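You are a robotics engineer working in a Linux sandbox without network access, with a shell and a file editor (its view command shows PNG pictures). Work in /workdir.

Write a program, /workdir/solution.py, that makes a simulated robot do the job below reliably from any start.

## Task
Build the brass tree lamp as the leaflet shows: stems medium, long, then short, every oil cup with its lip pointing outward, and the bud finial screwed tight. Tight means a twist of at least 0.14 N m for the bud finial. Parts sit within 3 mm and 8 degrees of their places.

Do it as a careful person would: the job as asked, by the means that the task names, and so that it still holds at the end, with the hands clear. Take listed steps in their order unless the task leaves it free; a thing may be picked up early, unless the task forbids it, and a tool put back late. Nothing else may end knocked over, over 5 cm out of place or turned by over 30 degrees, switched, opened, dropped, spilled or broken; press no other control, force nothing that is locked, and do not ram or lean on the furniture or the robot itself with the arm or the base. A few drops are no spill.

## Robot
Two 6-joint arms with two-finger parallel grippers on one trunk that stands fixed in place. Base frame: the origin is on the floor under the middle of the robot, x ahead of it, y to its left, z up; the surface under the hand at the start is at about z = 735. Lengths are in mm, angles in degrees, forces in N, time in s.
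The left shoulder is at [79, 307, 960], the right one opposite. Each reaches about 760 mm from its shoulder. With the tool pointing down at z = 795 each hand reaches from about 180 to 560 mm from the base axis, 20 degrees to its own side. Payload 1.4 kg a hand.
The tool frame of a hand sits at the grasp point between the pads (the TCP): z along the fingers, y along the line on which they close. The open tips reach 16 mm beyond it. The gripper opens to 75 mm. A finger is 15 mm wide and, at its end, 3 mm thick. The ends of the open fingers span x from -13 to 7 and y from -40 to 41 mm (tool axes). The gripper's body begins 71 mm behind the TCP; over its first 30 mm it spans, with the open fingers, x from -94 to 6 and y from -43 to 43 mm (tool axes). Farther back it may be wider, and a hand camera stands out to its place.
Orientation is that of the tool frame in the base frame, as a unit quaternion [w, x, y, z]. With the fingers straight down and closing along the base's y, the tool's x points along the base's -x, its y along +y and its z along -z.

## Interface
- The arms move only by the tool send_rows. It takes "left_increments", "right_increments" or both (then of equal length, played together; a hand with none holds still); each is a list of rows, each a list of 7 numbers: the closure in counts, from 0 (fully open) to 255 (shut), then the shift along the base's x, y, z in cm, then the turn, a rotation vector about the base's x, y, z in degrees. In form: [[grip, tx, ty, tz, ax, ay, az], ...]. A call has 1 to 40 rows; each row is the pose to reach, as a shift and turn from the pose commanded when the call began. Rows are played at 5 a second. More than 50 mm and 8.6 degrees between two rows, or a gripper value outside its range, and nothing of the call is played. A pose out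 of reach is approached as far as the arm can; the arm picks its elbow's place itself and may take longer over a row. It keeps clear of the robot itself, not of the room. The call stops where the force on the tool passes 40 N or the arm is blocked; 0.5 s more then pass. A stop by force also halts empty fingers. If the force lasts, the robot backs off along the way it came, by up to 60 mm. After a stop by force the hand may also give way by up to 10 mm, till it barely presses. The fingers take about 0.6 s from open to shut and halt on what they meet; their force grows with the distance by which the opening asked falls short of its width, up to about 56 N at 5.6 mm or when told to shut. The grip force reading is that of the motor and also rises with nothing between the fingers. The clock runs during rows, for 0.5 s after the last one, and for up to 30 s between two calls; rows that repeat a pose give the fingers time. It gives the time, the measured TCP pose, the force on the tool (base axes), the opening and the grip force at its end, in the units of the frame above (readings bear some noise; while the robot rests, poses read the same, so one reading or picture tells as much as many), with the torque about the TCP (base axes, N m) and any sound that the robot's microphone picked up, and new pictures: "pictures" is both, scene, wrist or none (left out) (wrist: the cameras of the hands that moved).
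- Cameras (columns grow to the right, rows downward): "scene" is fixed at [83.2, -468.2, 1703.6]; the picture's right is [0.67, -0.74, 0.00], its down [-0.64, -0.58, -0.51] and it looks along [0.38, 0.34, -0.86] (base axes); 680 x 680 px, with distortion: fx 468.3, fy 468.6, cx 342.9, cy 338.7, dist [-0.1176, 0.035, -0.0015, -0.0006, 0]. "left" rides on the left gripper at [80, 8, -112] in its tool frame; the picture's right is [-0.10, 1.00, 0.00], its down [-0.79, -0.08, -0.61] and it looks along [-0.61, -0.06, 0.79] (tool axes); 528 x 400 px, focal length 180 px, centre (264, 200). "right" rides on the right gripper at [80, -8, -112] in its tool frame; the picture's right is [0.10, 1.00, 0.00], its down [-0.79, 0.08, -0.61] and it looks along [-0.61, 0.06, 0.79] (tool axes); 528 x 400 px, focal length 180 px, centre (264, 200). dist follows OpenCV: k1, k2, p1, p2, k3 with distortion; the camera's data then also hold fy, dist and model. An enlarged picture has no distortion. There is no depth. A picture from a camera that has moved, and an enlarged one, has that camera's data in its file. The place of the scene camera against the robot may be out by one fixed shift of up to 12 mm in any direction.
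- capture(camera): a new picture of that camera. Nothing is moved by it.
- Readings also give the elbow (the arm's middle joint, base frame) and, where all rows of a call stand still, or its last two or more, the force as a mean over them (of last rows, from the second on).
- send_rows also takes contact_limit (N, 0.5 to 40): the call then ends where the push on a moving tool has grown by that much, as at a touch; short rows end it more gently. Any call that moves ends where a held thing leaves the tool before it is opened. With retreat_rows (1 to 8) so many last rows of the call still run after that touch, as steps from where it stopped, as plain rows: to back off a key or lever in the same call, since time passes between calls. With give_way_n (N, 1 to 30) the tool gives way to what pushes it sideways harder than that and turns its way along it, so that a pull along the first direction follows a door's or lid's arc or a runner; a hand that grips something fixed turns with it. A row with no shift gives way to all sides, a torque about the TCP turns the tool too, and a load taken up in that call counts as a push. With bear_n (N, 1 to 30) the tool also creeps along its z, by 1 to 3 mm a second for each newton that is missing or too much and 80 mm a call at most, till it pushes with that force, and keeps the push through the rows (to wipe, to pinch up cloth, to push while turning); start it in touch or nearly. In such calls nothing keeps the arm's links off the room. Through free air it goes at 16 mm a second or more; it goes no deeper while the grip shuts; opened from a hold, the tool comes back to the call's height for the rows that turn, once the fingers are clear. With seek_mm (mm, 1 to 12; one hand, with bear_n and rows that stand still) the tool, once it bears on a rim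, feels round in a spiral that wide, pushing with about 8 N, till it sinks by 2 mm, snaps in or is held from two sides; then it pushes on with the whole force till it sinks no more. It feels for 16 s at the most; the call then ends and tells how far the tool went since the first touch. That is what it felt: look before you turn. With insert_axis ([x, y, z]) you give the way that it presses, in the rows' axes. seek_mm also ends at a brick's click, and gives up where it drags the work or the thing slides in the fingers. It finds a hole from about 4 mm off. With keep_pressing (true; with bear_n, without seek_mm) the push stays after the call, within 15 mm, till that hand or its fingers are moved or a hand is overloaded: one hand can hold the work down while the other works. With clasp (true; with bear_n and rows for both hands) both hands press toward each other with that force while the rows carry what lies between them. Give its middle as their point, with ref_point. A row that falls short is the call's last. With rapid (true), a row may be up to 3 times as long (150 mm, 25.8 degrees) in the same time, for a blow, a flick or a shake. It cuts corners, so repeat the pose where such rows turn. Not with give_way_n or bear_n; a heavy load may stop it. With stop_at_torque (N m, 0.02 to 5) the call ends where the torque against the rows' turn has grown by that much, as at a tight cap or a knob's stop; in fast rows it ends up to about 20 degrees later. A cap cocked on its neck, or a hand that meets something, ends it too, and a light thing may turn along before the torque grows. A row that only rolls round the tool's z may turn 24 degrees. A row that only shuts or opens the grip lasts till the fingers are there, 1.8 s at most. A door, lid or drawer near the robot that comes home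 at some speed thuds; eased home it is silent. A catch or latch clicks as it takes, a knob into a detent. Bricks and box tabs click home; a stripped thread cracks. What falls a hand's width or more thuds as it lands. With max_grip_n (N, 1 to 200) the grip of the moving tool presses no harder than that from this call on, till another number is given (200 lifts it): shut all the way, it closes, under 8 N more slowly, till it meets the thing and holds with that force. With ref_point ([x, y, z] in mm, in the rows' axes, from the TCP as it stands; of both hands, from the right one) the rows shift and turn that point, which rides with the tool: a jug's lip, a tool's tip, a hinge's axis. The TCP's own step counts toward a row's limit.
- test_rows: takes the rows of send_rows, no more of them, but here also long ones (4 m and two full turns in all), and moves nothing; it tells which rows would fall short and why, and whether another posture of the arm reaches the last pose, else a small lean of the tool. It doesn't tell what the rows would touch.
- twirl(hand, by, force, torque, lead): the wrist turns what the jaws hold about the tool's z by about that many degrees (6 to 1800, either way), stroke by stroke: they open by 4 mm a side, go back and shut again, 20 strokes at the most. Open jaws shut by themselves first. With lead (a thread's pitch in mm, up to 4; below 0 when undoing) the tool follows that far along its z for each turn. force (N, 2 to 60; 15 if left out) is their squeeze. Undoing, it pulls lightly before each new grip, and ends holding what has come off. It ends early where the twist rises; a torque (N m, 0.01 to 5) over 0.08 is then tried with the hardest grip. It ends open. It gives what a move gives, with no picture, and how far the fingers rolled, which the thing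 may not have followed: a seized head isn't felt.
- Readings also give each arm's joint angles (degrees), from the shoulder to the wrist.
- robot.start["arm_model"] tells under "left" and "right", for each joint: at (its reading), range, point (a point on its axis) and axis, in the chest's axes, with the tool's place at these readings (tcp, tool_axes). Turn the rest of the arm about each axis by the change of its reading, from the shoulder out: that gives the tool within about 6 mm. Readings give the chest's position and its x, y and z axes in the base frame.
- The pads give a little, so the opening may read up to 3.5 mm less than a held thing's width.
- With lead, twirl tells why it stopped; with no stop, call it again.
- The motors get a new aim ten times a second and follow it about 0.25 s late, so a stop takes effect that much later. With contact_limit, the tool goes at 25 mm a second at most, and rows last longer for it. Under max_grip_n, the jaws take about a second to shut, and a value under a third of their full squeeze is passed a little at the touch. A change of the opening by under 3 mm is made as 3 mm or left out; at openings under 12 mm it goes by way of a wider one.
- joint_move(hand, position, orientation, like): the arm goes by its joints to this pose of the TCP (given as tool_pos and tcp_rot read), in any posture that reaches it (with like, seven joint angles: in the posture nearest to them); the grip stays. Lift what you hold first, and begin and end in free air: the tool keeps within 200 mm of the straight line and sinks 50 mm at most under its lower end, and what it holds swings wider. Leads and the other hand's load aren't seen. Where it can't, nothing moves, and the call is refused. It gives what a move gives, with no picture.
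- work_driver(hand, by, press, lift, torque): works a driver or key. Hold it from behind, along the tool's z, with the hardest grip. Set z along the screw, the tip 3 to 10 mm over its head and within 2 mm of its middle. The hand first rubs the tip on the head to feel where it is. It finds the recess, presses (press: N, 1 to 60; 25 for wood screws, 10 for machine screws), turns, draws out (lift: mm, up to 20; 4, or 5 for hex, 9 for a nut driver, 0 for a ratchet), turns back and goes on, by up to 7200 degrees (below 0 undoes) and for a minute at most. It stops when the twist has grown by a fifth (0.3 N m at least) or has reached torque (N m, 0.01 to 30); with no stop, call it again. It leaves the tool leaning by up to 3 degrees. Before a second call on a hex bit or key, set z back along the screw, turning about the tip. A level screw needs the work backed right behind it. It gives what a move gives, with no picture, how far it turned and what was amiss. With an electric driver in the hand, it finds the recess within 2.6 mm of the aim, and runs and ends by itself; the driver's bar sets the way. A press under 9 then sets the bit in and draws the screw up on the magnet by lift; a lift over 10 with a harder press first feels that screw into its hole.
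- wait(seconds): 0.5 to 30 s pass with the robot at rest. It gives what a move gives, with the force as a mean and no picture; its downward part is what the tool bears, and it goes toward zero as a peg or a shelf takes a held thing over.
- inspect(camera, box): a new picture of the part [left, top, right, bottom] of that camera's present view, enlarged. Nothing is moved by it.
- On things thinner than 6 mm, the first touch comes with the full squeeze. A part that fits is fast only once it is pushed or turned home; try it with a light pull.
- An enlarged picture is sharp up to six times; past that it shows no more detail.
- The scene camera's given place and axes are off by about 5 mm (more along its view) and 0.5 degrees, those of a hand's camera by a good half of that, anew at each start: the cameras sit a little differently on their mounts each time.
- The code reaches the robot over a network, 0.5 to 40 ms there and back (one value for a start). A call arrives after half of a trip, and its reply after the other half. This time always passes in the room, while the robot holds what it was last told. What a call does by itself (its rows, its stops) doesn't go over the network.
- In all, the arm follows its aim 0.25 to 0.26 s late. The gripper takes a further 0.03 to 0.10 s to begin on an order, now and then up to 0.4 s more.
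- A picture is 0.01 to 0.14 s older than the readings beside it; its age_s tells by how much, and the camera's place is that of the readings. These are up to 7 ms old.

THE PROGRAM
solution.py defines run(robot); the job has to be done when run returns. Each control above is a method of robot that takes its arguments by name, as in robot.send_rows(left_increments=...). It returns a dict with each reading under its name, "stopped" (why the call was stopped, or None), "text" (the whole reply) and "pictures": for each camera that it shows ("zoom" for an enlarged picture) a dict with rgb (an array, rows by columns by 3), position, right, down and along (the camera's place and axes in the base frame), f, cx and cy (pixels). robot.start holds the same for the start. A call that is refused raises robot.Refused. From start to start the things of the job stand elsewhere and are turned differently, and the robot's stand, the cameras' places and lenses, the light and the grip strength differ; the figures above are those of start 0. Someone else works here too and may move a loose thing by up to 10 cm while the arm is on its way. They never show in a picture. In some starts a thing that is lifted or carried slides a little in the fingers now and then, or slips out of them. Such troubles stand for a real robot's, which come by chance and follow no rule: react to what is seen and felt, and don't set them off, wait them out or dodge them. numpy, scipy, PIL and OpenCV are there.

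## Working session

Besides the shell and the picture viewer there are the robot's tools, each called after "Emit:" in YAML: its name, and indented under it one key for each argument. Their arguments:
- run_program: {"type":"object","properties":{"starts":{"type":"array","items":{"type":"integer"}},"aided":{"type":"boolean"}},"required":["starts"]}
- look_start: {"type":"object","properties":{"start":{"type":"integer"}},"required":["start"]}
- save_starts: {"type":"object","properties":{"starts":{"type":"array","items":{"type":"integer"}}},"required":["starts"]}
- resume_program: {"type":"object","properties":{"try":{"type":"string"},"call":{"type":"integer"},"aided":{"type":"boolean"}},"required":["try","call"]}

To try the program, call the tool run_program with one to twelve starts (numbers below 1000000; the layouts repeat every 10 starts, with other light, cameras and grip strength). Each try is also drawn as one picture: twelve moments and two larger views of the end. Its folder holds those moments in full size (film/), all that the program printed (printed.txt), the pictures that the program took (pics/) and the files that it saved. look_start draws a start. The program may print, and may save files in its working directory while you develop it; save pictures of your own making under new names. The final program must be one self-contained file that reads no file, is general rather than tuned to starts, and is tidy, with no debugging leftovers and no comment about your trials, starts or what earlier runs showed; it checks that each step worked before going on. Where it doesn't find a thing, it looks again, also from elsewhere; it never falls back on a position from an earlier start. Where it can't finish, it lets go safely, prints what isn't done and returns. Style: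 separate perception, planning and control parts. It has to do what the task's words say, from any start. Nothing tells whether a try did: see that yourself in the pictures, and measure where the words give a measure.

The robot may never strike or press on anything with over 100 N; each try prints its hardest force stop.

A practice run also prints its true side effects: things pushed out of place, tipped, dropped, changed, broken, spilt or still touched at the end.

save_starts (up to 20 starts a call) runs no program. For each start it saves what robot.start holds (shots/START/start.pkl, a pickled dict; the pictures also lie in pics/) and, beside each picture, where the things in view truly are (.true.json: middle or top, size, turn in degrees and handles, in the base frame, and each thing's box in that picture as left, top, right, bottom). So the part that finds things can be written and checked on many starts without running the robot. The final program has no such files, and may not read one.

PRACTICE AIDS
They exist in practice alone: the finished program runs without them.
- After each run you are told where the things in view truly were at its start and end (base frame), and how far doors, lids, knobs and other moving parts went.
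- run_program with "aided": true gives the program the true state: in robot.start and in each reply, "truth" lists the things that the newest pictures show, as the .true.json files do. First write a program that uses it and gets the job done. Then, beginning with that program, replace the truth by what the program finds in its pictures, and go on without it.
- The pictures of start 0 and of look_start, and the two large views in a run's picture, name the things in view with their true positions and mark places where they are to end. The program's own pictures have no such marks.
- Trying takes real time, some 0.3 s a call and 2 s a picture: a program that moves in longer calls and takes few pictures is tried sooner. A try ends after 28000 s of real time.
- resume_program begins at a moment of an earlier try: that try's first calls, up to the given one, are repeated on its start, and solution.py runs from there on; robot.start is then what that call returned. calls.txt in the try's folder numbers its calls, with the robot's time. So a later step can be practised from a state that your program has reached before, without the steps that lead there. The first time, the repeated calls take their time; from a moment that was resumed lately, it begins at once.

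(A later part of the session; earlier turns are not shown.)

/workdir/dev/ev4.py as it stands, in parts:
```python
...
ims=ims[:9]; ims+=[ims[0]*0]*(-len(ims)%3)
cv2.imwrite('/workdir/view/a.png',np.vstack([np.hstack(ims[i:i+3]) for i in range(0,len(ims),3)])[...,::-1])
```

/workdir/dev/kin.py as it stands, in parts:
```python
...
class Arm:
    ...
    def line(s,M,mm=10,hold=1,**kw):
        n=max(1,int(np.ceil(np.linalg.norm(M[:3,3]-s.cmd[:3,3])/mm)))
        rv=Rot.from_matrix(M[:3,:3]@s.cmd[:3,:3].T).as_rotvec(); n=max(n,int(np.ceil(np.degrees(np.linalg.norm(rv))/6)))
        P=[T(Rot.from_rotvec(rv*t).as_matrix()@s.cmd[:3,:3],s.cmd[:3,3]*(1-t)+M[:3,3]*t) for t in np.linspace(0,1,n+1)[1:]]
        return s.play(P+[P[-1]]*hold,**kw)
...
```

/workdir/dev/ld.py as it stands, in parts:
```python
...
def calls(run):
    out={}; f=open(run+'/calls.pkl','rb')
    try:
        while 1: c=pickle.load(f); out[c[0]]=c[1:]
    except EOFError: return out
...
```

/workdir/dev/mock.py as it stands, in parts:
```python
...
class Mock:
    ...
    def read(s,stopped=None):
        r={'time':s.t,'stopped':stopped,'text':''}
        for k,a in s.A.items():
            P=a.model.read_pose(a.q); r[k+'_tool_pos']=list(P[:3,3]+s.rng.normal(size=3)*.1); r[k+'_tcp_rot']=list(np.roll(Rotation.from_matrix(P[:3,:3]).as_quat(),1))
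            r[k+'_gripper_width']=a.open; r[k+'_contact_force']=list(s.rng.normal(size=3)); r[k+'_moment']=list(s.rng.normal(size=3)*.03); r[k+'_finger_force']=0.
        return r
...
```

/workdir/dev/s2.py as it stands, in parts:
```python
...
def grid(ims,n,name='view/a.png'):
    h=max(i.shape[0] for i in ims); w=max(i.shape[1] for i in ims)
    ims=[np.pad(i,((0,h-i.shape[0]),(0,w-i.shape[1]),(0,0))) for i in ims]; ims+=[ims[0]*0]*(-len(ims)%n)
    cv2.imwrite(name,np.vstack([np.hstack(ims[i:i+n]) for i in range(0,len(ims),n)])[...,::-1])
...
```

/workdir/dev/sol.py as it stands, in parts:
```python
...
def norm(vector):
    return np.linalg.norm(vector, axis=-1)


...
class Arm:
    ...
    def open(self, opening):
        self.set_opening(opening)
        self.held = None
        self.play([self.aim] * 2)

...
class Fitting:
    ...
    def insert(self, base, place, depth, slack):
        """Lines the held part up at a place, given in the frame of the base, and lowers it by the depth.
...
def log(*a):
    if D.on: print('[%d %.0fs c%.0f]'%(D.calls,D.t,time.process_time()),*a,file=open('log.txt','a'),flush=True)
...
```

```bash
cd /workdir; cat > dev/tw.py <<'EOF'
import pickle,sys,re,numpy as np
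def load(run):
    out={}
    with open(f'/workdir/runs/{run}/calls.pkl','rb') as f:
        while True:
            try: n,name,kw,r=pickle.load(f)
            except EOFError: break
            out[n]=(name,kw,r)
    return out
if __name__=='__main__':
  for run in sys.argv[1:]:
    C=load(run); L=open(f'/workdir/runs/{run}/log.txt').read().split('\n'); on=False; print('=====',run); tw=[]
    def tr(n):
        for k in range(n,n-8,-1):
            if k in C and C[k][2].get('truth'):
                T={t['name']:t for t in C[k][2]['truth']}
                return ' '.join('%s %s'%(nm[:4],(T[nm].get('turn',T[nm].get('yaw')))) for nm in('bud finial','short lamp stem','three-armed crown','four-armed crown','lamp foot') if nm in T)
        return ''
    for l in L:
        if 'CKPT tightening' in l: on=True
        if 'CKPT checking' in l: break
        if not on: continue
        n=int(l[1:].split()[0]); t=re.sub(r'^\[.*?\] ','',l); t=re.sub(r' +',' ',t).replace('[ ','[')
        if t.startswith(' twist') or t.startswith('twist'):
            v=[float(x) for x in re.findall(r'-?\d+\.?\d*',t)]; tw.append('%.1f/%.2f'%(v[2],v[8])); continue
        if tw: print('      tw',' '.join(tw)); tw=[]
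        if t.startswith('grip'): print(n,re.sub(r'\[.*\]','',t),'|',tr(n),end=' ')
        elif t.startswith('stroke'):
            v=[float(x) for x in re.findall(r'-?\d+\.?\d*',t)]; print('stroke',v[0],'STOP' if 'STOP' in t else 'lag %.2f Mz %.2f'%(v[3],v[9]))
        elif 'STOPPED' in t: print(t[8:14],end=' ')
    if tw: print('      tw',' '.join(tw))
    print('end',tr(n+6))
EOF
python3 dev/tw.py 018_start30 018_start31 018_start33 018_start34 018_start36 018_start38 | cut -c1-260
```

```text
===== 018_start30
782 grip 0.76 0.89  gap 8.4 z 974.8 w 26.6 | bud  61.0 shor -149.0 thre 31.0 four -178.0 lamp -90.0 stroke 153.0 lag 0.40 Mz 0.06
788 grip 0.82 0.85  gap 7.6 z 973.7 w 26.0 | bud  -92.0 shor -149.0 thre 31.0 four -178.0 lamp -90.0 stroke 153.0 lag 1.15 Mz 0.04
794 grip 0.73 0.85  gap 7.2 z 973.5 w 25.5 | bud  116.0 shor -149.0 thre 31.0 four -178.0 lamp -90.0 stroke 153.0 lag 0.66 Mz 0.01
800 grip 0.76 0.84  gap 6.9 z 973.2 w 26.0 | bud  -36.0 shor -149.0 thre 31.0 four -178.0 lamp -91.0 stroke 153.0 lag 1.40 Mz 0.08
806 grip 0.77 0.84  gap 5.8 z 972.4 w 26.6 | bud  174.0 shor -149.0 thre 31.0 four -178.0 lamp -91.0 stroke 153.0 lag 1.68 Mz 0.10
812 grip 0.77 0.80  gap 5.5 z 971.8 w 26.3 | bud  23.0 shor -149.0 thre 31.0 four -178.0 lamp -91.0 stroke 153.0 lag 1.32 Mz 0.09
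818 grip 0.72 0.83  gap 5.4 z 971.6 w 25.8 | bud  -129.0 shor -149.0 thre 31.0 four -178.0 lamp -91.0 stroke 153.0 lag 1.01 Mz 0.07
824 grip 0.78 0.83  gap 4.5 z 970.3 w 25.8 | bud  78.0 shor -149.0 thre 31.0 four -178.0 lamp -91.0 stroke 153.0 lag 1.33 Mz 0.02
830 grip 0.75 0.82  gap 4.2 z 970.4 w 26.3 | bud  -72.0 shor -149.0 thre 31.0 four -179.0 lamp -91.0 stroke 153.0 lag 1.66 Mz 0.02
836 grip 0.75 0.81  gap 3.8 z 969.8 w 26.6 | bud  137.0 shor -149.0 thre 31.0 four -179.0 lamp -91.0 stroke 153.0 lag 1.13 Mz 0.01
842 grip 0.78 0.78  gap 3.2 z 969.2 w 26.3 | bud  -14.0 shor -149.0 thre 31.0 four -179.0 lamp -91.0 stroke 153.0 lag 0.96 Mz 0.04
848 grip 0.74 0.77  gap 2.9 z 968.7 w 25.8 | bud  -167.0 shor -149.0 thre 31.0 four -179.0 lamp -91.0 stroke 153.0 lag 1.17 Mz 0.08
854 grip 0.74 0.77  gap 2.4 z 968.4 w 25.8 | bud  40.0 shor -149.0 thre 31.0 four -179.0 lamp -91.0 stroke 153.0 lag 1.55 Mz 0.00
860 grip 0.73 0.83  gap 1.9 z 967.7 w 26.3 | bud  -109.0 shor -149.0 thre 31.0 four -179.0 lamp -91.0 stroke 153.0 lag 0.86 Mz 0.04
866 grip 0.81 0.76  gap 1.9 z 967.2 w 26.6 | bud  101.0 shor -167.0 thre 31.0 four -179.0 lamp -91.0 stroke 153.0 lag 1.26 Mz 0.03
872 grip 0.81 0.81  gap 0.8 z 966.2 w 26.3 | bud  -51.0 shor -167.0 thre 31.0 four -179.0 lamp -91.0 stoppe stroke 153.0 STOP
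878 grip 0.75 0.76  gap 0.9 z 966.8 w 26.0 | bud  -124.0 shor -172.0 thre 30.0 four -179.0 lamp -91.0       tw 0.1/0.05 0.5/0.08 0.4/0.05 0.4/0.17 0.6/0.26 0.8/0.29 0.5/0.17 0.8/0.18 0.6/0.22 1.3/0.19 1.5/0.23 2.0/0.53 1.8/0.41 1.8/0.52 2.1/0.40 2.5/0.40 1.8/0
907 grip 0.80 0.69  gap 0.9 z 966.8 w 25.5 | bud  -171.0 shor -177.0 thre 26.0 four 179.0 lamp -91.0 stoppe stroke 153.0 STOP
913 grip 0.58 0.64  gap 0.2 z 966.3 w 25.2 | bud  -172.0 shor -177.0 thre 26.0 four 179.0 lamp -91.0       tw 1.8/0.31 2.1/0.37 2.2/0.40 2.5/0.43 2.1/0.38 2.3/0.67 2.1/0.70 2.7/0.37 2.7/0.39 2.3/0.35 2.6/0.30 2.0/0.19 1.9/0.15 2.1/0.09 2.4/0.27 2.5/0.44 3.3/0.
end bud  177.0 shor 178.0 thre 23.0 four 176.0 lamp -92.0
===== 018_start31
728 grip 0.59 0.88  gap 7.6 z 973.7 w 25.5 | bud  -158.0 shor 108.0 thre 32.0 four -179.0 lamp -90.0 stroke 153.0 lag 1.13 Mz 0.02
734 grip 0.62 0.83  gap 7.4 z 973.2 w 26.0 | bud  50.0 shor 108.0 thre 32.0 four -179.0 lamp -90.0 stroke 153.0 lag 0.59 Mz 0.04
740 grip 0.62 0.85  gap 7.2 z 973.1 w 26.3 | bud  -100.0 shor 108.0 thre 32.0 four -179.0 lamp -90.0 stroke 153.0 lag 0.50 Mz 0.02
746 grip 0.66 0.86  gap 5.9 z 971.8 w 26.3 | bud  108.0 shor 108.0 thre 32.0 four -179.0 lamp -90.0 stroke 153.0 lag 0.66 Mz 0.05
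752 grip 0.66 0.81  gap 5.6 z 971.8 w 25.5 | bud  -46.0 shor 108.0 thre 32.0 four -179.0 lamp -90.0 stroke 153.0 lag 0.68 Mz 0.04
758 grip 0.53 0.86  gap 4.5 z 970.8 w 25.8 | bud  161.0 shor 108.0 thre 32.0 four -179.0 lamp -90.0 stroke 153.0 lag 0.39 Mz 0.02
764 grip 0.59 0.86  gap 4.7 z 970.4 w 26.3 | bud  11.0 shor 108.0 thre 32.0 four -179.0 lamp -90.0 stroke 153.0 lag 0.48 Mz 0.09
770 grip 0.62 0.80  gap 4.4 z 970.0 w 26.3 | bud  -141.0 shor 108.0 thre 32.0 four -179.0 lamp -90.0 stroke 153.0 lag 0.75 Mz 0.05
776 grip 0.57 0.85  gap 3.4 z 969.1 w 25.8 | bud  66.0 shor 108.0 thre 32.0 four -179.0 lamp -90.0 stroke 153.0 lag 0.19 Mz 0.05
782 grip 0.59 0.85  gap 3.1 z 968.8 w 25.5 | bud  -87.0 shor 108.0 thre 32.0 four -179.0 lamp -90.0 stroke 153.0 lag 0.74 Mz 0.02
788 grip 0.57 0.82  gap 2.8 z 968.9 w 26.0 | bud  121.0 shor 108.0 thre 32.0 four -179.0 lamp -90.0 stroke 153.0 lag 0.50 Mz 0.04
794 grip 0.70 0.84  gap 2.1 z 967.5 w 26.3 | bud  -29.0 shor 108.0 thre 32.0 four -179.0 lamp -90.0 stroke 153.0 lag 0.51 Mz 0.00
800 grip 0.63 0.80  gap 1.5 z 967.3 w 26.3 | bud  179.0 shor 108.0 thre 32.0 four -179.0 lamp -90.0 stroke 153.0 lag 0.45 Mz 0.06
806 grip 0.64 0.77  gap 1.2 z 967.3 w 25.5 | bud  26.0 shor 108.0 thre 32.0 four -179.0 lamp -90.0 stroke 153.0 lag 0.59 Mz 0.04
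812 grip 0.65 0.88  gap 0.6 z 966.6 w 25.8 | bud  -127.0 shor 108.0 thre 32.0 four -179.0 lamp -90.0 stoppe stroke 153.0 STOP
818 grip 0.58 0.85  gap 0.4 z 966.3 w 25.5 | bud  129.0 shor 108.0 thre 32.0 four -179.0 lamp -90.0       tw 0.5/0.10 0.8/0.10 0.9/0.09 0.9/0.11 0.7/0.11 0.8/0.18 0.9/0.15 1.2/0.14 1.5/0.20 1.1/0.22 1.6/0.34 2.2/0.29 2.1/0.26 2.7/0.31
end bud  93.0 shor 105.0 thre 29.0 four 179.0 lamp -90.0
===== 018_start33
1154 grip 0.84 0.67  gap 6.0 z 974.1 w 25.5 | bud  157.0 shor -43.0 thre -89.0 four -177.0 lamp -90.0 stroke 171.0 lag 2.79 Mz -0.11
1160 grip 0.76 0.81  gap 4.8 z 973.1 w 26.1 | bud  -12.0 shor -43.0 thre -89.0 four -177.0 lamp -90.0 stroke 168.0 lag 0.66 Mz 0.05
1166 grip 0.62 0.76  gap 4.1 z 972.3 w 26.4 | bud  -180.0 shor -43.0 thre -89.0 four -177.0 lamp -90.0 stroke 171.0 lag 0.83 Mz -0.09
1172 grip 0.84 0.81  gap 4.1 z 972.3 w 25.5 | bud  11.0 shor -43.0 thre -89.0 four -177.0 lamp -90.0 stroke 171.0 lag 1.40 Mz -0.02
1178 grip 0.83 0.82  gap 3.3 z 971.2 w 26.1 | bud  -158.0 shor -43.0 thre -89.0 four -177.0 lamp -90.0 stroke 171.0 lag 0.79 Mz -0.06
1184 grip 0.79 0.81  gap 2.3 z 970.9 w 26.4 | bud  32.0 shor -43.0 thre -89.0 four -177.0 lamp -90.0 stroke 171.0 lag 0.52 Mz -0.11
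1190 grip 0.67 0.83  gap 0.0 z 967.6 w 25.8 | bud  -137.0 shor -43.0 thre -89.0 four -177.0 lamp -90.0 stroke 171.0 lag 0.44 Mz 0.02
1196 grip 0.77 0.77  gap 1.2 z 969.5 w 25.8 | bud  56.0 shor -43.0 thre -89.0 four -177.0 lamp -90.0 stroke 177.0 lag 2.00 Mz -0.06
1202 grip 0.81 0.78  gap 1.1 z 969.3 w 26.1 | bud  -121.0 shor -43.0 thre -89.0 four -177.0 lamp -90.0 stroke 174.0 lag 0.51 Mz 0.08
1208 grip 0.82 0.81  gap 0.3 z 968.0 w 26.4 | bud  64.0 shor -43.0 thre -89.0 four -177.0 lamp -90.0 stroke 174.0 lag 0.37 Mz 0.07
1214 grip 0.84 0.81  gap -0.1 z 968.0 w 26.4 | bud  -111.0 shor -43.0 thre -89.0 four -177.0 lamp -90.0 stroke 177.0 lag 0.72 Mz 0.01
1220 grip 0.83 0.76  gap -1.1 z 966.9 w 26.4 | bud  73.0 shor -43.0 thre -89.0 four -177.0 lamp -90.0 stroke 177.0 lag 0.51 Mz 0.07
1226 grip 0.83 0.78  gap -2.0 z 966.1 w 26.1 | bud  -101.0 shor -43.0 thre -89.0 four -177.0 lamp -90.0 stroke 177.0 lag 0.94 Mz 0.07
1232 grip 0.70 0.79  gap -2.2 z 965.9 w 25.5 | bud  87.0 shor -43.0 thre -89.0 four -177.0 lamp -90.0 stoppe stroke 180.0 STOP
1238 grip 0.80 0.76  gap -3.3 z 965.3 w 26.1 | bud  79.0 shor -43.0 thre -89.0 four -177.0 lamp -90.0       tw 1.0/0.01 1.8/0.12 1.7/0.08 2.1/0.12 2.0/0.17 2.1/0.19 2.2/0.19 2.0/0.27 2.3/0.22 2.4/0.39 2.6/0.26 3.0/0.28
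end bud  59.0 shor -45.0 thre -91.0 four -178.0 lamp -90.0
===== 018_start34
745 grip 0.83 0.80  gap 8.4 z 974.6 w 26.2 | bud  68.0 shor 132.0 thre -90.0 four 91.0 lamp -90.0 stroke 159.0 lag 0.45 Mz 0.10
751 grip 0.76 0.79  gap 7.1 z 973.9 w 26.0 | bud  -91.0 shor 132.0 thre -90.0 four 91.0 lamp -90.0 stroke 156.0 lag 0.42 Mz 0.05
757 grip 0.83 0.83  gap 7.0 z 973.7 w 26.0 | bud  112.0 shor 132.0 thre -90.0 four 91.0 lamp -90.0 stroke 159.0 lag 0.38 Mz 0.02
763 grip 0.76 0.81  gap 5.4 z 972.4 w 26.2 | bud  -46.0 shor 132.0 thre -90.0 four 91.0 lamp -90.0 stroke 159.0 lag 0.39 Mz 0.03
769 grip 0.83 0.81  gap 6.0 z 972.6 w 25.5 | bud  155.0 shor 132.0 thre -90.0 four 91.0 lamp -90.0 stroke 159.0 lag 0.35 Mz 0.06
775 grip 0.73 0.83  gap 4.4 z 971.0 w 26.2 | bud  -2.0 shor 132.0 thre -90.0 four 91.0 lamp -90.0 stroke 159.0 lag 0.20 Mz 0.03
781 grip 0.81 0.83  gap 4.7 z 971.3 w 25.8 | bud  -161.0 shor 132.0 thre -90.0 four 91.0 lamp -90.0 stroke 159.0 lag 0.15 Mz 0.02
787 grip 0.67 0.81  gap 3.0 z 969.5 w 26.0 | bud  37.0 shor 132.0 thre -90.0 four 91.0 lamp -90.0 stroke 159.0 lag 0.30 Mz 0.06
793 grip 0.81 0.81  gap 3.8 z 970.1 w 26.0 | bud  -120.0 shor 132.0 thre -90.0 four 91.0 lamp -90.0 stroke 159.0 lag 0.34 Mz 0.04
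799 grip 0.71 0.84  gap 2.3 z 968.7 w 25.8 | bud  80.0 shor 132.0 thre -90.0 four 91.0 lamp -90.0 stroke 159.0 lag 0.17 Mz -0.04
805 grip 0.83 0.81  gap 2.6 z 969.2 w 26.2 | bud  -77.0 shor 132.0 thre -90.0 four 91.0 lamp -90.0 stroke 159.0 lag -0.08 Mz 0.04
811 grip 0.68 0.85  gap 1.8 z 968.2 w 25.5 | bud  124.0 shor 132.0 thre -90.0 four 91.0 lamp -90.0 stroke 159.0 lag 0.10 Mz 0.04
817 grip 0.82 0.80  gap 1.4 z 967.9 w 26.2 | bud  -36.0 shor 132.0 thre -90.0 four 91.0 lamp -90.0 stroke 159.0 lag 0.75 Mz -0.01
823 grip 0.77 0.83  gap 0.9 z 967.4 w 26.0 | bud  165.0 shor 132.0 thre -90.0 four 90.0 lamp -90.0 stroke 159.0 lag 0.46 Mz 0.00
829 grip 0.73 0.80  gap -0.2 z 966.7 w 26.0 | bud  5.0 shor 132.0 thre -90.0 four 90.0 lamp -90.0 stoppe stroke 159.0 STOP
835 grip 0.70 0.84  gap -0.9 z 965.6 w 25.8 | bud  -53.0 shor 132.0 thre -90.0 four 90.0 lamp -90.0       tw 1.7/0.08 1.5/0.16 1.9/0.26 1.4/0.18 2.2/0.22 2.4/0.25 2.4/0.26 2.4/0.28 2.4/0.35 2.5/0.41
end bud  -80.0 shor 129.0 thre -92.0 four 89.0 lamp -90.0
===== 018_start36
729 grip 0.73 0.83  gap 8.6 z 974.0 w 26.5 | bud  139.0 shor -68.0 thre -90.0 four 178.0 lamp -91.0 stroke 150.0 lag 0.90 Mz 0.09
735 grip 0.84 0.88  gap 7.5 z 973.6 w 26.2 | bud  -10.0 shor -68.0 thre -90.0 four 178.0 lamp -91.0 stroke 150.0 lag 1.01 Mz 0.06
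741 grip 0.79 0.89  gap 7.5 z 973.5 w 26.2 | bud  -158.0 shor -68.0 thre -90.0 four 178.0 lamp -91.0 stroke 150.0 lag 1.23 Mz 0.07
747 grip 0.83 0.87  gap 7.1 z 973.0 w 26.2 | bud  53.0 shor -68.0 thre -90.0 four 178.0 lamp -91.0 stroke 150.0 lag 1.20 Mz 0.08
753 grip 0.87 0.88  gap 6.3 z 972.2 w 25.7 | bud  -96.0 shor -68.0 thre -90.0 four 178.0 lamp -91.0 stroke 150.0 lag 0.91 Mz 0.02
759 grip 0.78 0.85  gap 5.9 z 971.9 w 25.4 | bud  114.0 shor -68.0 thre -90.0 four 178.0 lamp -91.0 stroke 150.0 lag 1.19 Mz 0.01
765 grip 0.81 0.89  gap 5.9 z 971.7 w 25.7 | bud  -33.0 shor -68.0 thre -90.0 four 178.0 lamp -91.0 stroke 150.0 lag 1.55 Mz 0.07
771 grip 0.86 0.90  gap 4.9 z 971.2 w 26.2 | bud  179.0 shor -68.0 thre -90.0 four 178.0 lamp -91.0 stroke 150.0 lag 1.26 Mz 0.02
777 grip 0.81 0.89  gap 4.2 z 969.9 w 26.2 | bud  32.0 shor -68.0 thre -90.0 four 178.0 lamp -91.0 stroke 150.0 lag 0.86 Mz 0.07
783 grip 0.81 0.84  gap 4.2 z 970.3 w 26.2 | bud  -115.0 shor -68.0 thre -90.0 four 178.0 lamp -91.0 stroke 150.0 lag 0.79 Mz 0.02
789 grip 0.77 0.86  gap 4.1 z 969.6 w 26.2 | bud  97.0 shor -68.0 thre -90.0 four 178.0 lamp -91.0 stroke 150.0 lag 0.82 Mz 0.04
795 grip 0.84 0.89  gap 2.8 z 968.6 w 26.5 | bud  -52.0 shor -68.0 thre -90.0 four 178.0 lamp -91.0 stroke 150.0 lag 0.71 Mz 0.09
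801 grip 0.78 0.87  gap 2.9 z 968.3 w 25.7 | bud  157.0 shor -68.0 thre -90.0 four 178.0 lamp -91.0 stroke 150.0 lag 0.86 Mz 0.06
807 grip 0.77 0.90  gap 2.2 z 968.0 w 25.4 | bud  7.0 shor -68.0 thre -90.0 four 178.0 lamp -91.0 stroke 150.0 lag 0.80 Mz 0.07
813 grip 0.85 0.86  gap 1.1 z 967.3 w 25.7 | bud  -142.0 shor -68.0 thre -90.0 four 178.0 lamp -91.0 stroke 150.0 lag 1.04 Mz 0.03
819 grip 0.78 0.82  gap 1.5 z 966.5 w 25.9 | bud  71.0 shor -68.0 thre -90.0 four 178.0 lamp -91.0 stoppe stroke 150.0 STOP
825 grip 0.74 0.81  gap 0.3 z 966.0 w 26.2 | bud  -50.0 shor -68.0 thre -90.0 four 178.0 lamp -91.0       tw 0.2/0.13 0.3/0.12 0.6/0.10 0.8/0.12 0.8/0.20 1.2/0.15 1.2/0.34 1.5/0.22 1.8/0.15 1.8/0.24 1.8/0.25 1.8/0.17 1.6/0.19 1.7/0.23 1.5/0.18 1.1/0.06 1.3/0.0
854 grip 0.79 0.75  gap -0.0 z 965.8 w 25.7 | bud  -93.0 shor -76.0 thre -97.0 four 173.0 lamp -94.0 stoppe stroke 153.0 STOP
860 grip 0.81 0.82  gap 0.3 z 966.1 w 25.4 | bud  -94.0 shor -76.0 thre -97.0 four 173.0 lamp -94.0       tw 1.7/0.44 2.0/0.57 1.6/0.16 2.1/0.29 2.0/0.25 2.2/0.35 2.3/0.20 1.8/0.19 1.2/0.30 1.4/0.05 1.4/0.09 2.0/0.19 2.4/0.26 2.9/0.39 2.9/0.43 3.3/0.46
end bud  -104.0 shor -85.0 thre -105.0 four 166.0 lamp -99.0
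===== 018_start38
771 grip 0.64 0.84  gap 8.9 z 974.3 w 25.6 | bud  168.0 shor -18.0 thre 150.0 four -180.0 lamp -90.0 stroke 144.0 lag 1.29 Mz 0.03
777 grip 0.64 0.87  gap 8.3 z 973.6 w 25.8 | bud  24.0 shor -18.0 thre 150.0 four -180.0 lamp -90.0 stroke 144.0 lag 1.55 Mz 0.10
783 grip 0.69 0.86  gap 7.0 z 972.4 w 25.8 | bud  -119.0 shor -18.0 thre 150.0 four -180.0 lamp -90.0 stroke 144.0 lag 1.76 Mz 0.06
789 grip 0.73 0.84  gap 7.0 z 972.1 w 25.8 | bud  98.0 shor -18.0 thre 150.0 four -180.0 lamp -90.0 stroke 144.0 lag 1.48 Mz 0.05
795 grip 0.69 0.85  gap 6.4 z 971.8 w 26.0 | bud  -46.0 shor -18.0 thre 150.0 four -180.0 lamp -90.0 stroke 147.0 lag 1.20 Mz 0.04
801 grip 0.63 0.85  gap 6.5 z 971.7 w 25.6 | bud  168.0 shor -18.0 thre 150.0 four -180.0 lamp -90.0 stroke 147.0 lag 1.00 Mz 0.07
807 grip 0.62 0.83  gap 5.0 z 970.7 w 25.6 | bud  22.0 shor -18.0 thre 150.0 four -180.0 lamp -90.0 stroke 147.0 lag 1.20 Mz 0.06
813 grip 0.75 0.82  gap 4.7 z 969.9 w 25.4 | bud  -125.0 shor -18.0 thre 150.0 four -180.0 lamp -90.0 stroke 147.0 lag 0.54 Mz 0.03
819 grip 0.70 0.83  gap 4.7 z 969.8 w 25.4 | bud  88.0 shor -19.0 thre 150.0 four -180.0 lamp -90.0 stroke 147.0 lag 1.37 Mz 0.06
825 grip 0.59 0.81  gap 4.7 z 969.6 w 25.6 | bud  -57.0 shor -19.0 thre 150.0 four -180.0 lamp -90.0 stroke 150.0 lag 1.11 Mz 0.05
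831 grip 0.65 0.83  gap 3.5 z 968.3 w 25.8 | bud  156.0 shor -19.0 thre 150.0 four -180.0 lamp -90.0 stroke 150.0 lag 0.66 Mz 0.04
837 grip 0.66 0.87  gap 3.1 z 968.1 w 26.0 | bud  8.0 shor -19.0 thre 150.0 four -180.0 lamp -90.0 stroke 150.0 lag 0.66 Mz 0.03
843 grip 0.59 0.82  gap 3.0 z 967.6 w 26.2 | bud  -139.0 shor -19.0 thre 150.0 four -180.0 lamp -90.0 stroke 150.0 lag 0.64 Mz 0.05
849 grip 0.63 0.76  gap 2.5 z 967.4 w 26.2 | bud  71.0 shor -19.0 thre 150.0 four -180.0 lamp -90.0 stroke 150.0 lag 1.04 Mz 0.08
855 grip 0.73 0.83  gap 1.7 z 966.9 w 26.0 | bud  -78.0 shor -19.0 thre 150.0 four -180.0 lamp -90.0 stroke 150.0 lag 1.33 Mz 0.09
861 grip 0.61 0.84  gap 1.0 z 966.2 w 25.4 | bud  132.0 shor -19.0 thre 150.0 four -180.0 lamp -90.0 stoppe stroke 150.0 STOP
867 grip 0.67 0.83  gap 1.0 z 966.0 w 25.2 | bud  92.0 shor -19.0 thre 150.0 four 180.0 lamp -90.0       tw 0.8/0.23 1.1/0.06 0.8/0.15 0.8/0.14 1.4/0.10 1.2/0.35 1.1/0.14 0.9/0.34 1.9/0.18 1.8/0.26 1.7/0.29 1.7/0.32 2.0/0.36 2.5/0.42 2.8/0.58 2.9/0.55 3.0/0.53
end bud  45.0 shor -27.0 thre 142.0 four 174.0 lamp -94.0
```

```bash
cd /workdir; python3 - <<'EOF'
import sys; sys.path.insert(0,'dev')
from tw import load
C=load('018_start31')
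for n in (813,819,830):
    if n in C:
        r=C[n][2]
        print(n,C[n][0],[t for t in r.get('truth',[]) if 'finial' in t['name'] or 'foot' in t['name']])
print(C[813][2].keys()); print(C[813][2]['text'][-900:])
EOF
ls runs/018_start31; tail -5 runs/018_start31/calls.txt; cat runs/018_start31/printed.txt
```

```text
813 send_rows [{'name': 'bud finial', 'centre': [477.0, -160.0, 993.0], 'size': [27.0, 27.0, 52.0], 'yaw': 129.0, 'tilt': 0, 'foot_top_z': [967.0, 1019.0]}, {'name': 'lamp foot', 'centre': [477.0, -160.0, 863.0], 'size': [146.0, 146.0, 233.0], 'yaw': -90.0, 'tilt': 0, 'foot_top_z': [747.0, 980.0]}]
819 send_rows [{'name': 'bud finial', 'centre': [477.0, -160.0, 993.0], 'size': [27.0, 27.0, 52.0], 'yaw': 127.0, 'tilt': 0, 'foot_top_z': [967.0, 1019.0]}, {'name': 'lamp foot', 'centre': [477.0, -160.0, 863.0], 'size': [146.0, 146.0, 233.0], 'yaw': -90.0, 'tilt': 0, 'foot_top_z': [747.0, 980.0]}]
830 send_rows [{'name': 'bud finial', 'centre': [477.0, -160.0, 993.0], 'size': [27.0, 27.0, 52.0], 'yaw': 98.0, 'tilt': 0, 'foot_top_z': [967.0, 1019.0]}, {'name': 'lamp foot', 'centre': [477.0, -160.0, 863.0], 'size': [146.0, 146.0, 233.0], 'yaw': -90.0, 'tilt': 0, 'foot_top_z': [747.0, 980.0]}]
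dict_keys(['stopped', 'text', 'time', 'left_tool_pos', 'left_tcp_rot', 'left_contact_force', 'left_moment', 'left_gripper_width', 'left_finger_force', 'left_joint angles', 'left_elbow', 'right_tool_pos', 'right_tcp_rot', 'right_contact_force', 'right_moment', 'right_gripper_width', 'right_finger_force', 'right_joint angles', 'right_elbow', "right joints allow a turn about the tool's z of", 'chest position', 'chest axes', 'stopped in row 16 (right hand)', 'truth'])
time: 1116.1
left_tool_pos: [335.0, 373.8, 1094.4]
left_tcp_rot: [0.296, -0.122, 0.946, 0.04]
left_contact_force: [0.3, 0.0, 0.4]
left_moment: [0.01, 0.0, 0.04]
left_gripper_width: 57.1
left_finger_force: 0.0
left_joint angles: [-15.0, -14.8, 0.0, 94.9, 65.1, 90.0, -0.3]
left_elbow: [13.9, 288.1, 1214.9]
right_tool_pos: [471.9, -157.5, 987.1]
right_tcp_rot: [0.362, 0.121, 0.924, -0.034]
right_contact_force: [2.4, 1.9, 2.5]
right_moment: [0.02, 0.2, -0.05]
right_gripper_width: 25.5
right_finger_force: 41.2
right_joint angles: [25.5, 11.9, 0.0, 96.1, 36.2, 114.9, 32.3]
right_elbow: [127.1, -268.0, 1218.1]
right joints allow a turn about the tool's z of: [80.0, -150.0]
chest position: [0.0, 0.1, 960.0]
chest axes: [[1.0, 0.0, 0.0], [0.0, 1.0, 0.0], [0.0, 0.0, 1.0]]
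stopped in row 16 (right hand): the torque grew by the amount asked; the commanded pose is now the measured one
calls.pkl
calls.txt
ck
dbg
film
film.png
log.txt
moves.txt
pics
printed.txt
solution.py
856 1176.1 s send_rows
857 1176.2 s inspect
858 1177.9 s send_rows
859 1177.9 s inspect
860 1181.0 s send_rows
Setback in fitting the medium stem: the medium stem slipped out of the fingers
Setback in fitting the long stem: the long stem slipped out of the fingers
The lamp is built and the finial is tight.
```

```bash
cd /workdir; cat > dev/tw2.py <<'EOF'
import sys; sys.path.insert(0,'dev')
from tw import *
import matplotlib; matplotlib.use('Agg'); import matplotlib.pyplot as plt
fig,ax=plt.subplots(2,3,figsize=(16,9))
for run,a in zip(sys.argv[1:],ax.flat):
    C=load(run); L=open(f'runs/{run}/log.txt').read().split('\n')
    stop=[int(l[1:].split()[0]) for l in L if 'stroke' in l and 'STOP' in l and 'STOPPED' not in l][0]
    def yaw(n,nm):
        return next((t['yaw'] for t in C[n][2]['truth'] if t['name']==nm),np.nan)
    y0=yaw(stop,'bud finial')-yaw(stop,'lamp foot'); P=[]
    for l in L:
        if ' twist ' in l:
            n=int(l[1:].split()[0]); v=[float(x) for x in re.findall(r'-?\d+\.?\d*',l.split('twist')[1])]
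            P.append(((y0-yaw(n,'bud finial')+yaw(n,'lamp foot')+20)%360-20,v[8],v[2]*.14,v[9]))
    P=np.array(P); a.plot(P[:,0],P[:,1],'o-'); a.plot(P[:,0],P[:,2],'x-'); a.plot(P[:,0],(P[:,3]-25)/5,'.-'); a.set_title(run); a.grid(); a.set_ylim(0,.7); a.set_xlim(-2,62)
plt.tight_layout(); plt.savefig('view/a.png',dpi=80)
EOF
python3 dev/tw2.py 018_start30 018_start31 018_start33 018_start34 018_start36 018_start38
```

```text
Traceback (most recent call last):
  File "/workdir/dev/tw2.py", line 3, in <module>
    import matplotlib; matplotlib.use('Agg'); import matplotlib.pyplot as plt
    ^^^^^^^^^^^^^^^^^
ModuleNotFoundError: No module named 'matplotlib'
```

```bash
cd /workdir; cat > dev/tw2.py <<'EOF'
import sys; sys.path.insert(0,'dev')
from tw import *
import cv2
ims=[]
for run in sys.argv[1:]:
    C=load(run); L=open(f'runs/{run}/log.txt').read().split('\n')
    stop=[int(l[1:].split()[0]) for l in L if 'stroke' in l and 'STOP' in l and 'STOPPED' not in l][0]
    def yaw(n,nm):
        return next((t['yaw'] for t in C[n][2]['truth'] if t['name']==nm),np.nan)
    y0=yaw(stop,'bud finial')-yaw(stop,'lamp foot'); P=[]
    for l in L:
        if ' twist ' in l:
            n=int(l[1:].split()[0]); v=[float(x) for x in re.findall(r'-?\d+\.?\d*',l.split('twist')[1])]
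            P.append(((y0-yaw(n,'bud finial')+yaw(n,'lamp foot')+20)%360-20,v[8],v[2]*.14,(v[9]-25)/5))
    P=np.array(P); im=np.full((380,520,3),255,np.uint8); f=lambda x,y:(int(20+x*8),int(360-y*500))
    for y in np.arange(0,.71,.1): cv2.line(im,f(0,y),f(62,y),(220,)*3); cv2.putText(im,'%.1f'%y,(0,f(0,y)[1]),0,.35,0)
    for x in range(0,61,10): cv2.line(im,f(x,0),f(x,.7),(220,)*3); cv2.putText(im,'%d'%x,(f(x,0)[0],375),0,.35,0)
    for k,c in((1,(255,0,0)),(2,(0,0,255)),(3,(0,160,0))):
        q=np.array([f(*p) for p in P[:,[0,k]] if np.isfinite(p).all()]); cv2.polylines(im,[q],False,c); [cv2.circle(im,tuple(p.tolist()),2,c,-1) for p in q]
    cv2.putText(im,run,(30,20),0,.5,0); ims.append(im)
ims+=[ims[0]*0]*(-len(ims)%3)
cv2.imwrite('view/a.png',np.vstack([np.hstack(ims[i:i+3]) for i in range(0,len(ims),3)]))
EOF
python3 dev/tw2.py 018_start30 018_start31 018_start33 018_start34 018_start36 018_start38
```

```text
(no output)
```

View /workdir/view/a.png

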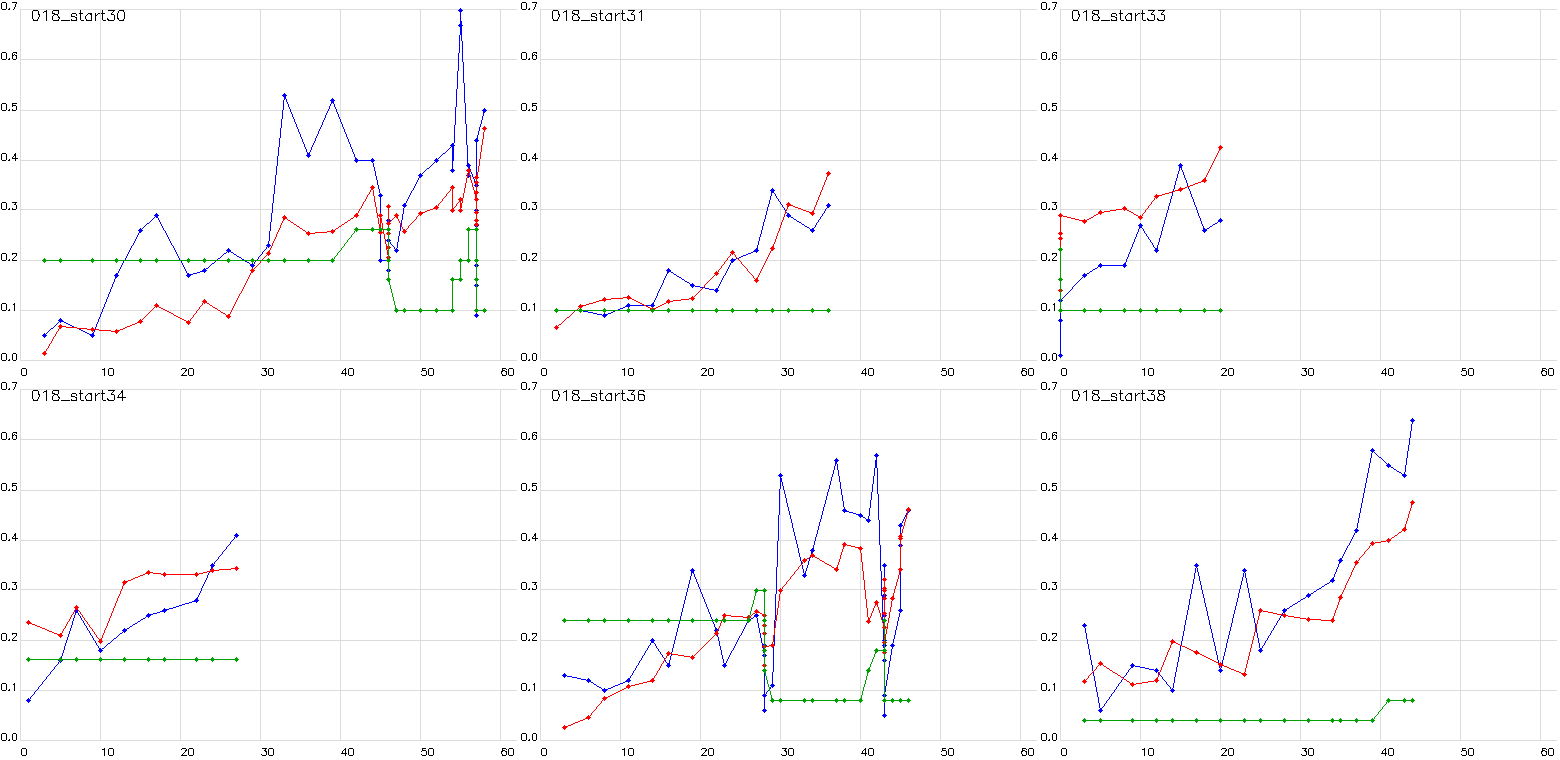

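```bash
cd /workdir
cat > dev/cy.py <<'EOF'
import sys; sys.path.insert(0,'/workdir/dev')
from tw import *
wrap=lambda a,p=360:(a+p/2)%p-p/2
def state(C,n):
    for k in range(n,n-6,-1):
        if k in C: return C[k][2]['truth']
def rel(T,near=None):
    ax=[t for t in T if t['name'] in('medium lamp stem','lamp foot','four-armed crown')]
    if not ax: return []
    ax=np.array(ax[0]['centre'][:2]); out=[]
    for t in T:
        if t['name']=='brass oil cup' and t['centre'][2]>820:
            v=np.array(t['centre'][:2])-ax-5.7*np.array([np.cos(np.radians(t['yaw'])),np.sin(np.radians(t['yaw']))])
            up=t['centre'][2]>900; cr=[c for c in T if c['name']==('three-armed crown' if up else 'four-armed crown')]
            if not cr or np.hypot(*v)>110: continue
            arm0=cr[0]['yaw']+(90 if up else 45); b=np.degrees(np.arctan2(v[1],v[0])); per=120 if up else 90
            arm=b+wrap(arm0-b,per); out.append((up,int(round(wrap(arm))),wrap(t['yaw']-arm),t['tilt'],t['centre'][2],np.hypot(*v),t['centre']))
    return out
if __name__=='__main__':
  for run in sys.argv[1:]:
    C=load(run); L=open(f'/workdir/runs/{run}/log.txt').read().split('\n'); print('==',run); cup=False; ev=[]
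    endn=[int(l[1:].split()[0]) for l in L if 'CKPT checking' in l or 'CKPT tightening' in l]
    for l in L:
        if not l.startswith('['): continue
        n=int(l[1:].split()[0])
        if 'CKPT checking' in l: break
        if 'CKPT' in l: cup='cup' in l; ev=[]
        if not cup: continue
        if 'line up' in l: v=[float(x) for x in re.findall(r'-?\d+\.?\d*',l.split('line up')[1])]; ev=[('lu',n,v[2])]
        if 'inserted' in l: ev.append(('in',n,None))
        if 'seated F' in l: ev.append(('se',n,None))
        if 'CHECK' in l:
            v=[float(x) for x in re.findall(r'-?\d+\.?\d*',l.split('cup')[1])]; ev.append(('ck',n,v[4])); m=v[0]
            tool=np.array(C[max(k for k in C if k<=ev[-2][1])][2]['right_tool_pos']) if len(ev)>1 else tool
            s=''
            for tag,k,mine in ev:
                R=rel(state(C,k))
                if R:
                    r=min(R,key=lambda r:np.linalg.norm(np.array(r[6])-tool)); s+=' %s %+.0f t%d'%(tag,r[2],r[3])+(' (%+.1f)'%(mine*(-1 if tag=='lu' else 1)) if mine is not None else '')
            R=rel(state(C,endn[0])) if endn else []
            e=[q for q in R if q[0]==r[0] and abs(wrap(q[1]-r[1]))<30]
            print(n,'up' if r[0] else 'lo','%4d'%r[1],s,'m%.2f'%m,'end %+.0f'%e[0][2] if e else ''); ev=[]
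EOF
python3 dev/cy.py 018_start30 018_start31 018_start33 018_start34 018_start36 018_start38
```

```text
== 018_start30
260 lo   47  lu -3 t3 (+0.5) in -3 t3 se -3 t4 ck -6 t0 (-4.7) m0.88 end -5
336 lo  -43  lu -2 t3 (+0.1) in -2 t3 se -2 t3 ck -2 t0 (-4.6) m0.88 end -2
387 lo  137  lu -2 t1 (+0.1) in -1 t1 se -1 t1 ck -1 t0 (-2.0) m0.95 end -1
442 lo -133  lu +6 t2 (-0.5) in +6 t2 se +6 t2 ck +6 t0 (+11.5) m0.96 end +6
445 lo -133  ck +6 t0 (+4.8) m0.77 end +6
447 lo -133  ck +6 t0 (+8.3) m0.00 end +6
449 lo -133  ck +6 t0 (+1.5) m0.80 end +6
592 up    1  lu +1 t1 (+0.7) in -1 t2 se -1 t2 ck -1 t0 (-3.2) m0.87 end -1
646 up  121  lu -2 t0 (-0.1) in -2 t0 se -2 t0 ck -2 t0 (-1.3) m0.89 end -2
707 up -119  lu +0 t0 (+0.1) in +0 t0 se +0 t0 ck +0 t0 (+4.4) m0.85 end +0
== 018_start31
230 lo   45  lu +2 t1 (-0.1) in +3 t1 se +3 t1 ck +3 t0 (+1.2) m0.69 end +2
282 lo  -44  lu -2 t4 (-0.1) in -3 t4 se -3 t4 ck -3 t0 (-1.0) m0.85 end -2
336 lo  136  lu -1 t1 (+0.6) in -1 t1 se -1 t1 ck -1 t0 (-1.1) m0.97 end -1
388 lo -134  lu +5 t2 (-0.1) in +6 t2 se +6 t3 ck +6 t0 (+12.1) m0.85 end +6
391 lo -134  ck +6 t0 (+4.3) m0.78 end +6
539 up    2  lu -0 t1 (-2.2) in -1 t1 se -1 t1 ck -1 t0 (-3.0) m0.69 end -1
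590 up  122  lu +0 t1 (-0.4) in +0 t1 se +0 t1 ck +1 t0 (+16.0) m0.64 end +1
592 up  122  ck +1 t0 (-0.9) m0.70 end +1
652 up -118  lu -3 t2 (+0.8) in -4 t2 se -4 t2 ck -4 t0 (+0.7) m0.89 end -4
== 018_start33
186 lo  -45  lu -2 t1 (-0.6) in -2 t1 se -2 t1 ck -3 t0 (-3.5) m0.90 
277 lo   47  lu +2 t1 (-0.0) in +1 t2 se +1 t2 ck +1 t0 (+0.4) m0.80 end +1
343 lo -133  lu +0 t1 (-0.6) in +0 t1 se +0 t2 ck +0 t0 (-0.9) m0.82 end -5
400 lo  137  lu +1 t2 (-0.3) in +1 t2 se +1 t2 ck +1 t0 (+2.0) m0.89 end +1
559 up    2  lu +0 t1 (+0.1) in +1 t0 se +1 t0 ck +1 t0 (+2.3) m0.77 end +1
623 up -118  lu -10 t3 (+2.6) in -11 t3 se -11 t3 ck -11 t0 (-10.1) m0.83 end -5
626 up -118  ck -11 t0 (-14.1) m0.68 end -5
628 up -118  ck -11 t0 (-11.0) m0.88 end -5
630 up -118  ck -11 t0 (-9.9) m0.82 end -5
778 up -118  ck -10 t0 (-7.2) m0.73 end -5
780 up -118  ck -10 t0 (-6.2) m0.83 end -5
782 up -118  ck -10 t0 (-8.6) m0.87 end -5
938 lo -132  ck -4 t0 (+161.1) m0.17 end -5
940 lo -132  ck -4 t0 (+62.4) m0.14 end -5
942 lo -132  ck -4 t0 (-154.9) m0.06 end -5
1007 up -119  lu -1 t2 (+1.4) in -2 t2 se -4 t1 ck -5 t0 (-0.6) m0.91 end -5
1077 up  121  lu -1 t1 (+0.3) in -1 t1 se -1 t1 ck -1 t0 (-1.8) m0.91 end -1
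== 018_start34
245 lo   45  lu +1 t1 (+0.9) in +1 t1 se +1 t1 ck +2 t0 (+0.6) m0.79 end +1
302 lo  -45  lu -2 t4 (+0.2) in -2 t4 se -2 t4 ck -2 t0 (-5.4) m0.92 end -3
360 lo  136  lu -2 t1 (-0.0) in -3 t2 se -3 t2 ck -3 t0 (-1.6) m0.97 end -3
414 lo -135  lu -2 t2 (+0.2) in -1 t2 se -1 t2 ck -1 t0 (-0.4) m0.83 end -2
541 up    0  lu -2 t1 (-1.2) in -1 t1 se -1 t1 ck -2 t0 (-6.7) m0.82 end -1
544 up    0  ck -2 t0 (-1.2) m0.90 end -1
546 up    0  ck -2 t0 (-1.5) m0.89 end -1
600 up  120  lu +1 t1 (+0.3) in +1 t1 se +1 t1 ck +1 t0 (+1.2) m0.92 end +1
654 up -120  lu +0 t0 (+0.2) in +0 t1 se +0 t1 ck +0 t0 (-1.4) m0.89 end +0
== 018_start36
252 lo   43  lu +0 t1 (-0.5) in +0 t1 se +2 t2 ck +3 t0 (+1.5) m0.77 end +3
306 lo  -47  lu -2 t4 (+0.4) in -2 t4 se -2 t4 ck -2 t0 (-2.3) m0.88 end -2
357 lo  133  lu +1 t1 (-0.7) in +1 t1 se +1 t1 ck +1 t0 (+0.2) m0.91 end +1
411 lo -137  lu -1 t2 (+1.9) in -3 t3 se -3 t3 ck -3 t0 (+2.6) m0.81 end -3
531 up    1  lu +1 t1 (+0.7) in +1 t1 se +1 t1 ck +1 t0 (-2.1) m0.81 end +1
585 up  121  lu -2 t1 (-0.5) in -1 t1 se -1 t0 ck -1 t0 (-0.6) m0.87 end -1
655 up -120  lu -1 t1 (-0.8) in +0 t1 se +1 t1 ck +1 t0 (+4.2) m0.86 end +1
== 018_start38
263 lo   46  lu +0 t2 (+0.4) in +0 t2 se +0 t2 ck -1 t0 (-0.1) m0.85 end +0
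315 lo  -45  lu -2 t4 (+0.1) in -3 t4 se -1 t4 ck -2 t0 (-3.5) m0.88 end -2
375 lo  135  lu +1 t2 (-0.0) in +1 t2 se +1 t2 ck +1 t0 (+5.4) m0.85 end +1
450 lo -135  lu -5 t1 (-1.2) in -4 t2 se -4 t2 ck -4 t0 (-5.7) m0.86 end -4
453 lo -135  ck -4 t0 (-3.8) m0.64 end -4
579 up    1  lu +1 t1 (+1.2) in -1 t1 se -1 t1 ck -1 t0 (-2.8) m0.87 end -1
633 up  120  lu +1 t2 (+0.7) in +2 t2 se +2 t2 ck +2 t0 (+19.2) m0.61 end +2
635 up  120  ck +2 t0 (+1.1) m0.71 end +2
692 up -120  lu -3 t2 (+0.6) in -4 t2 se -4 t2 ck -4 t0 (-4.3) m0.85 end -4
```

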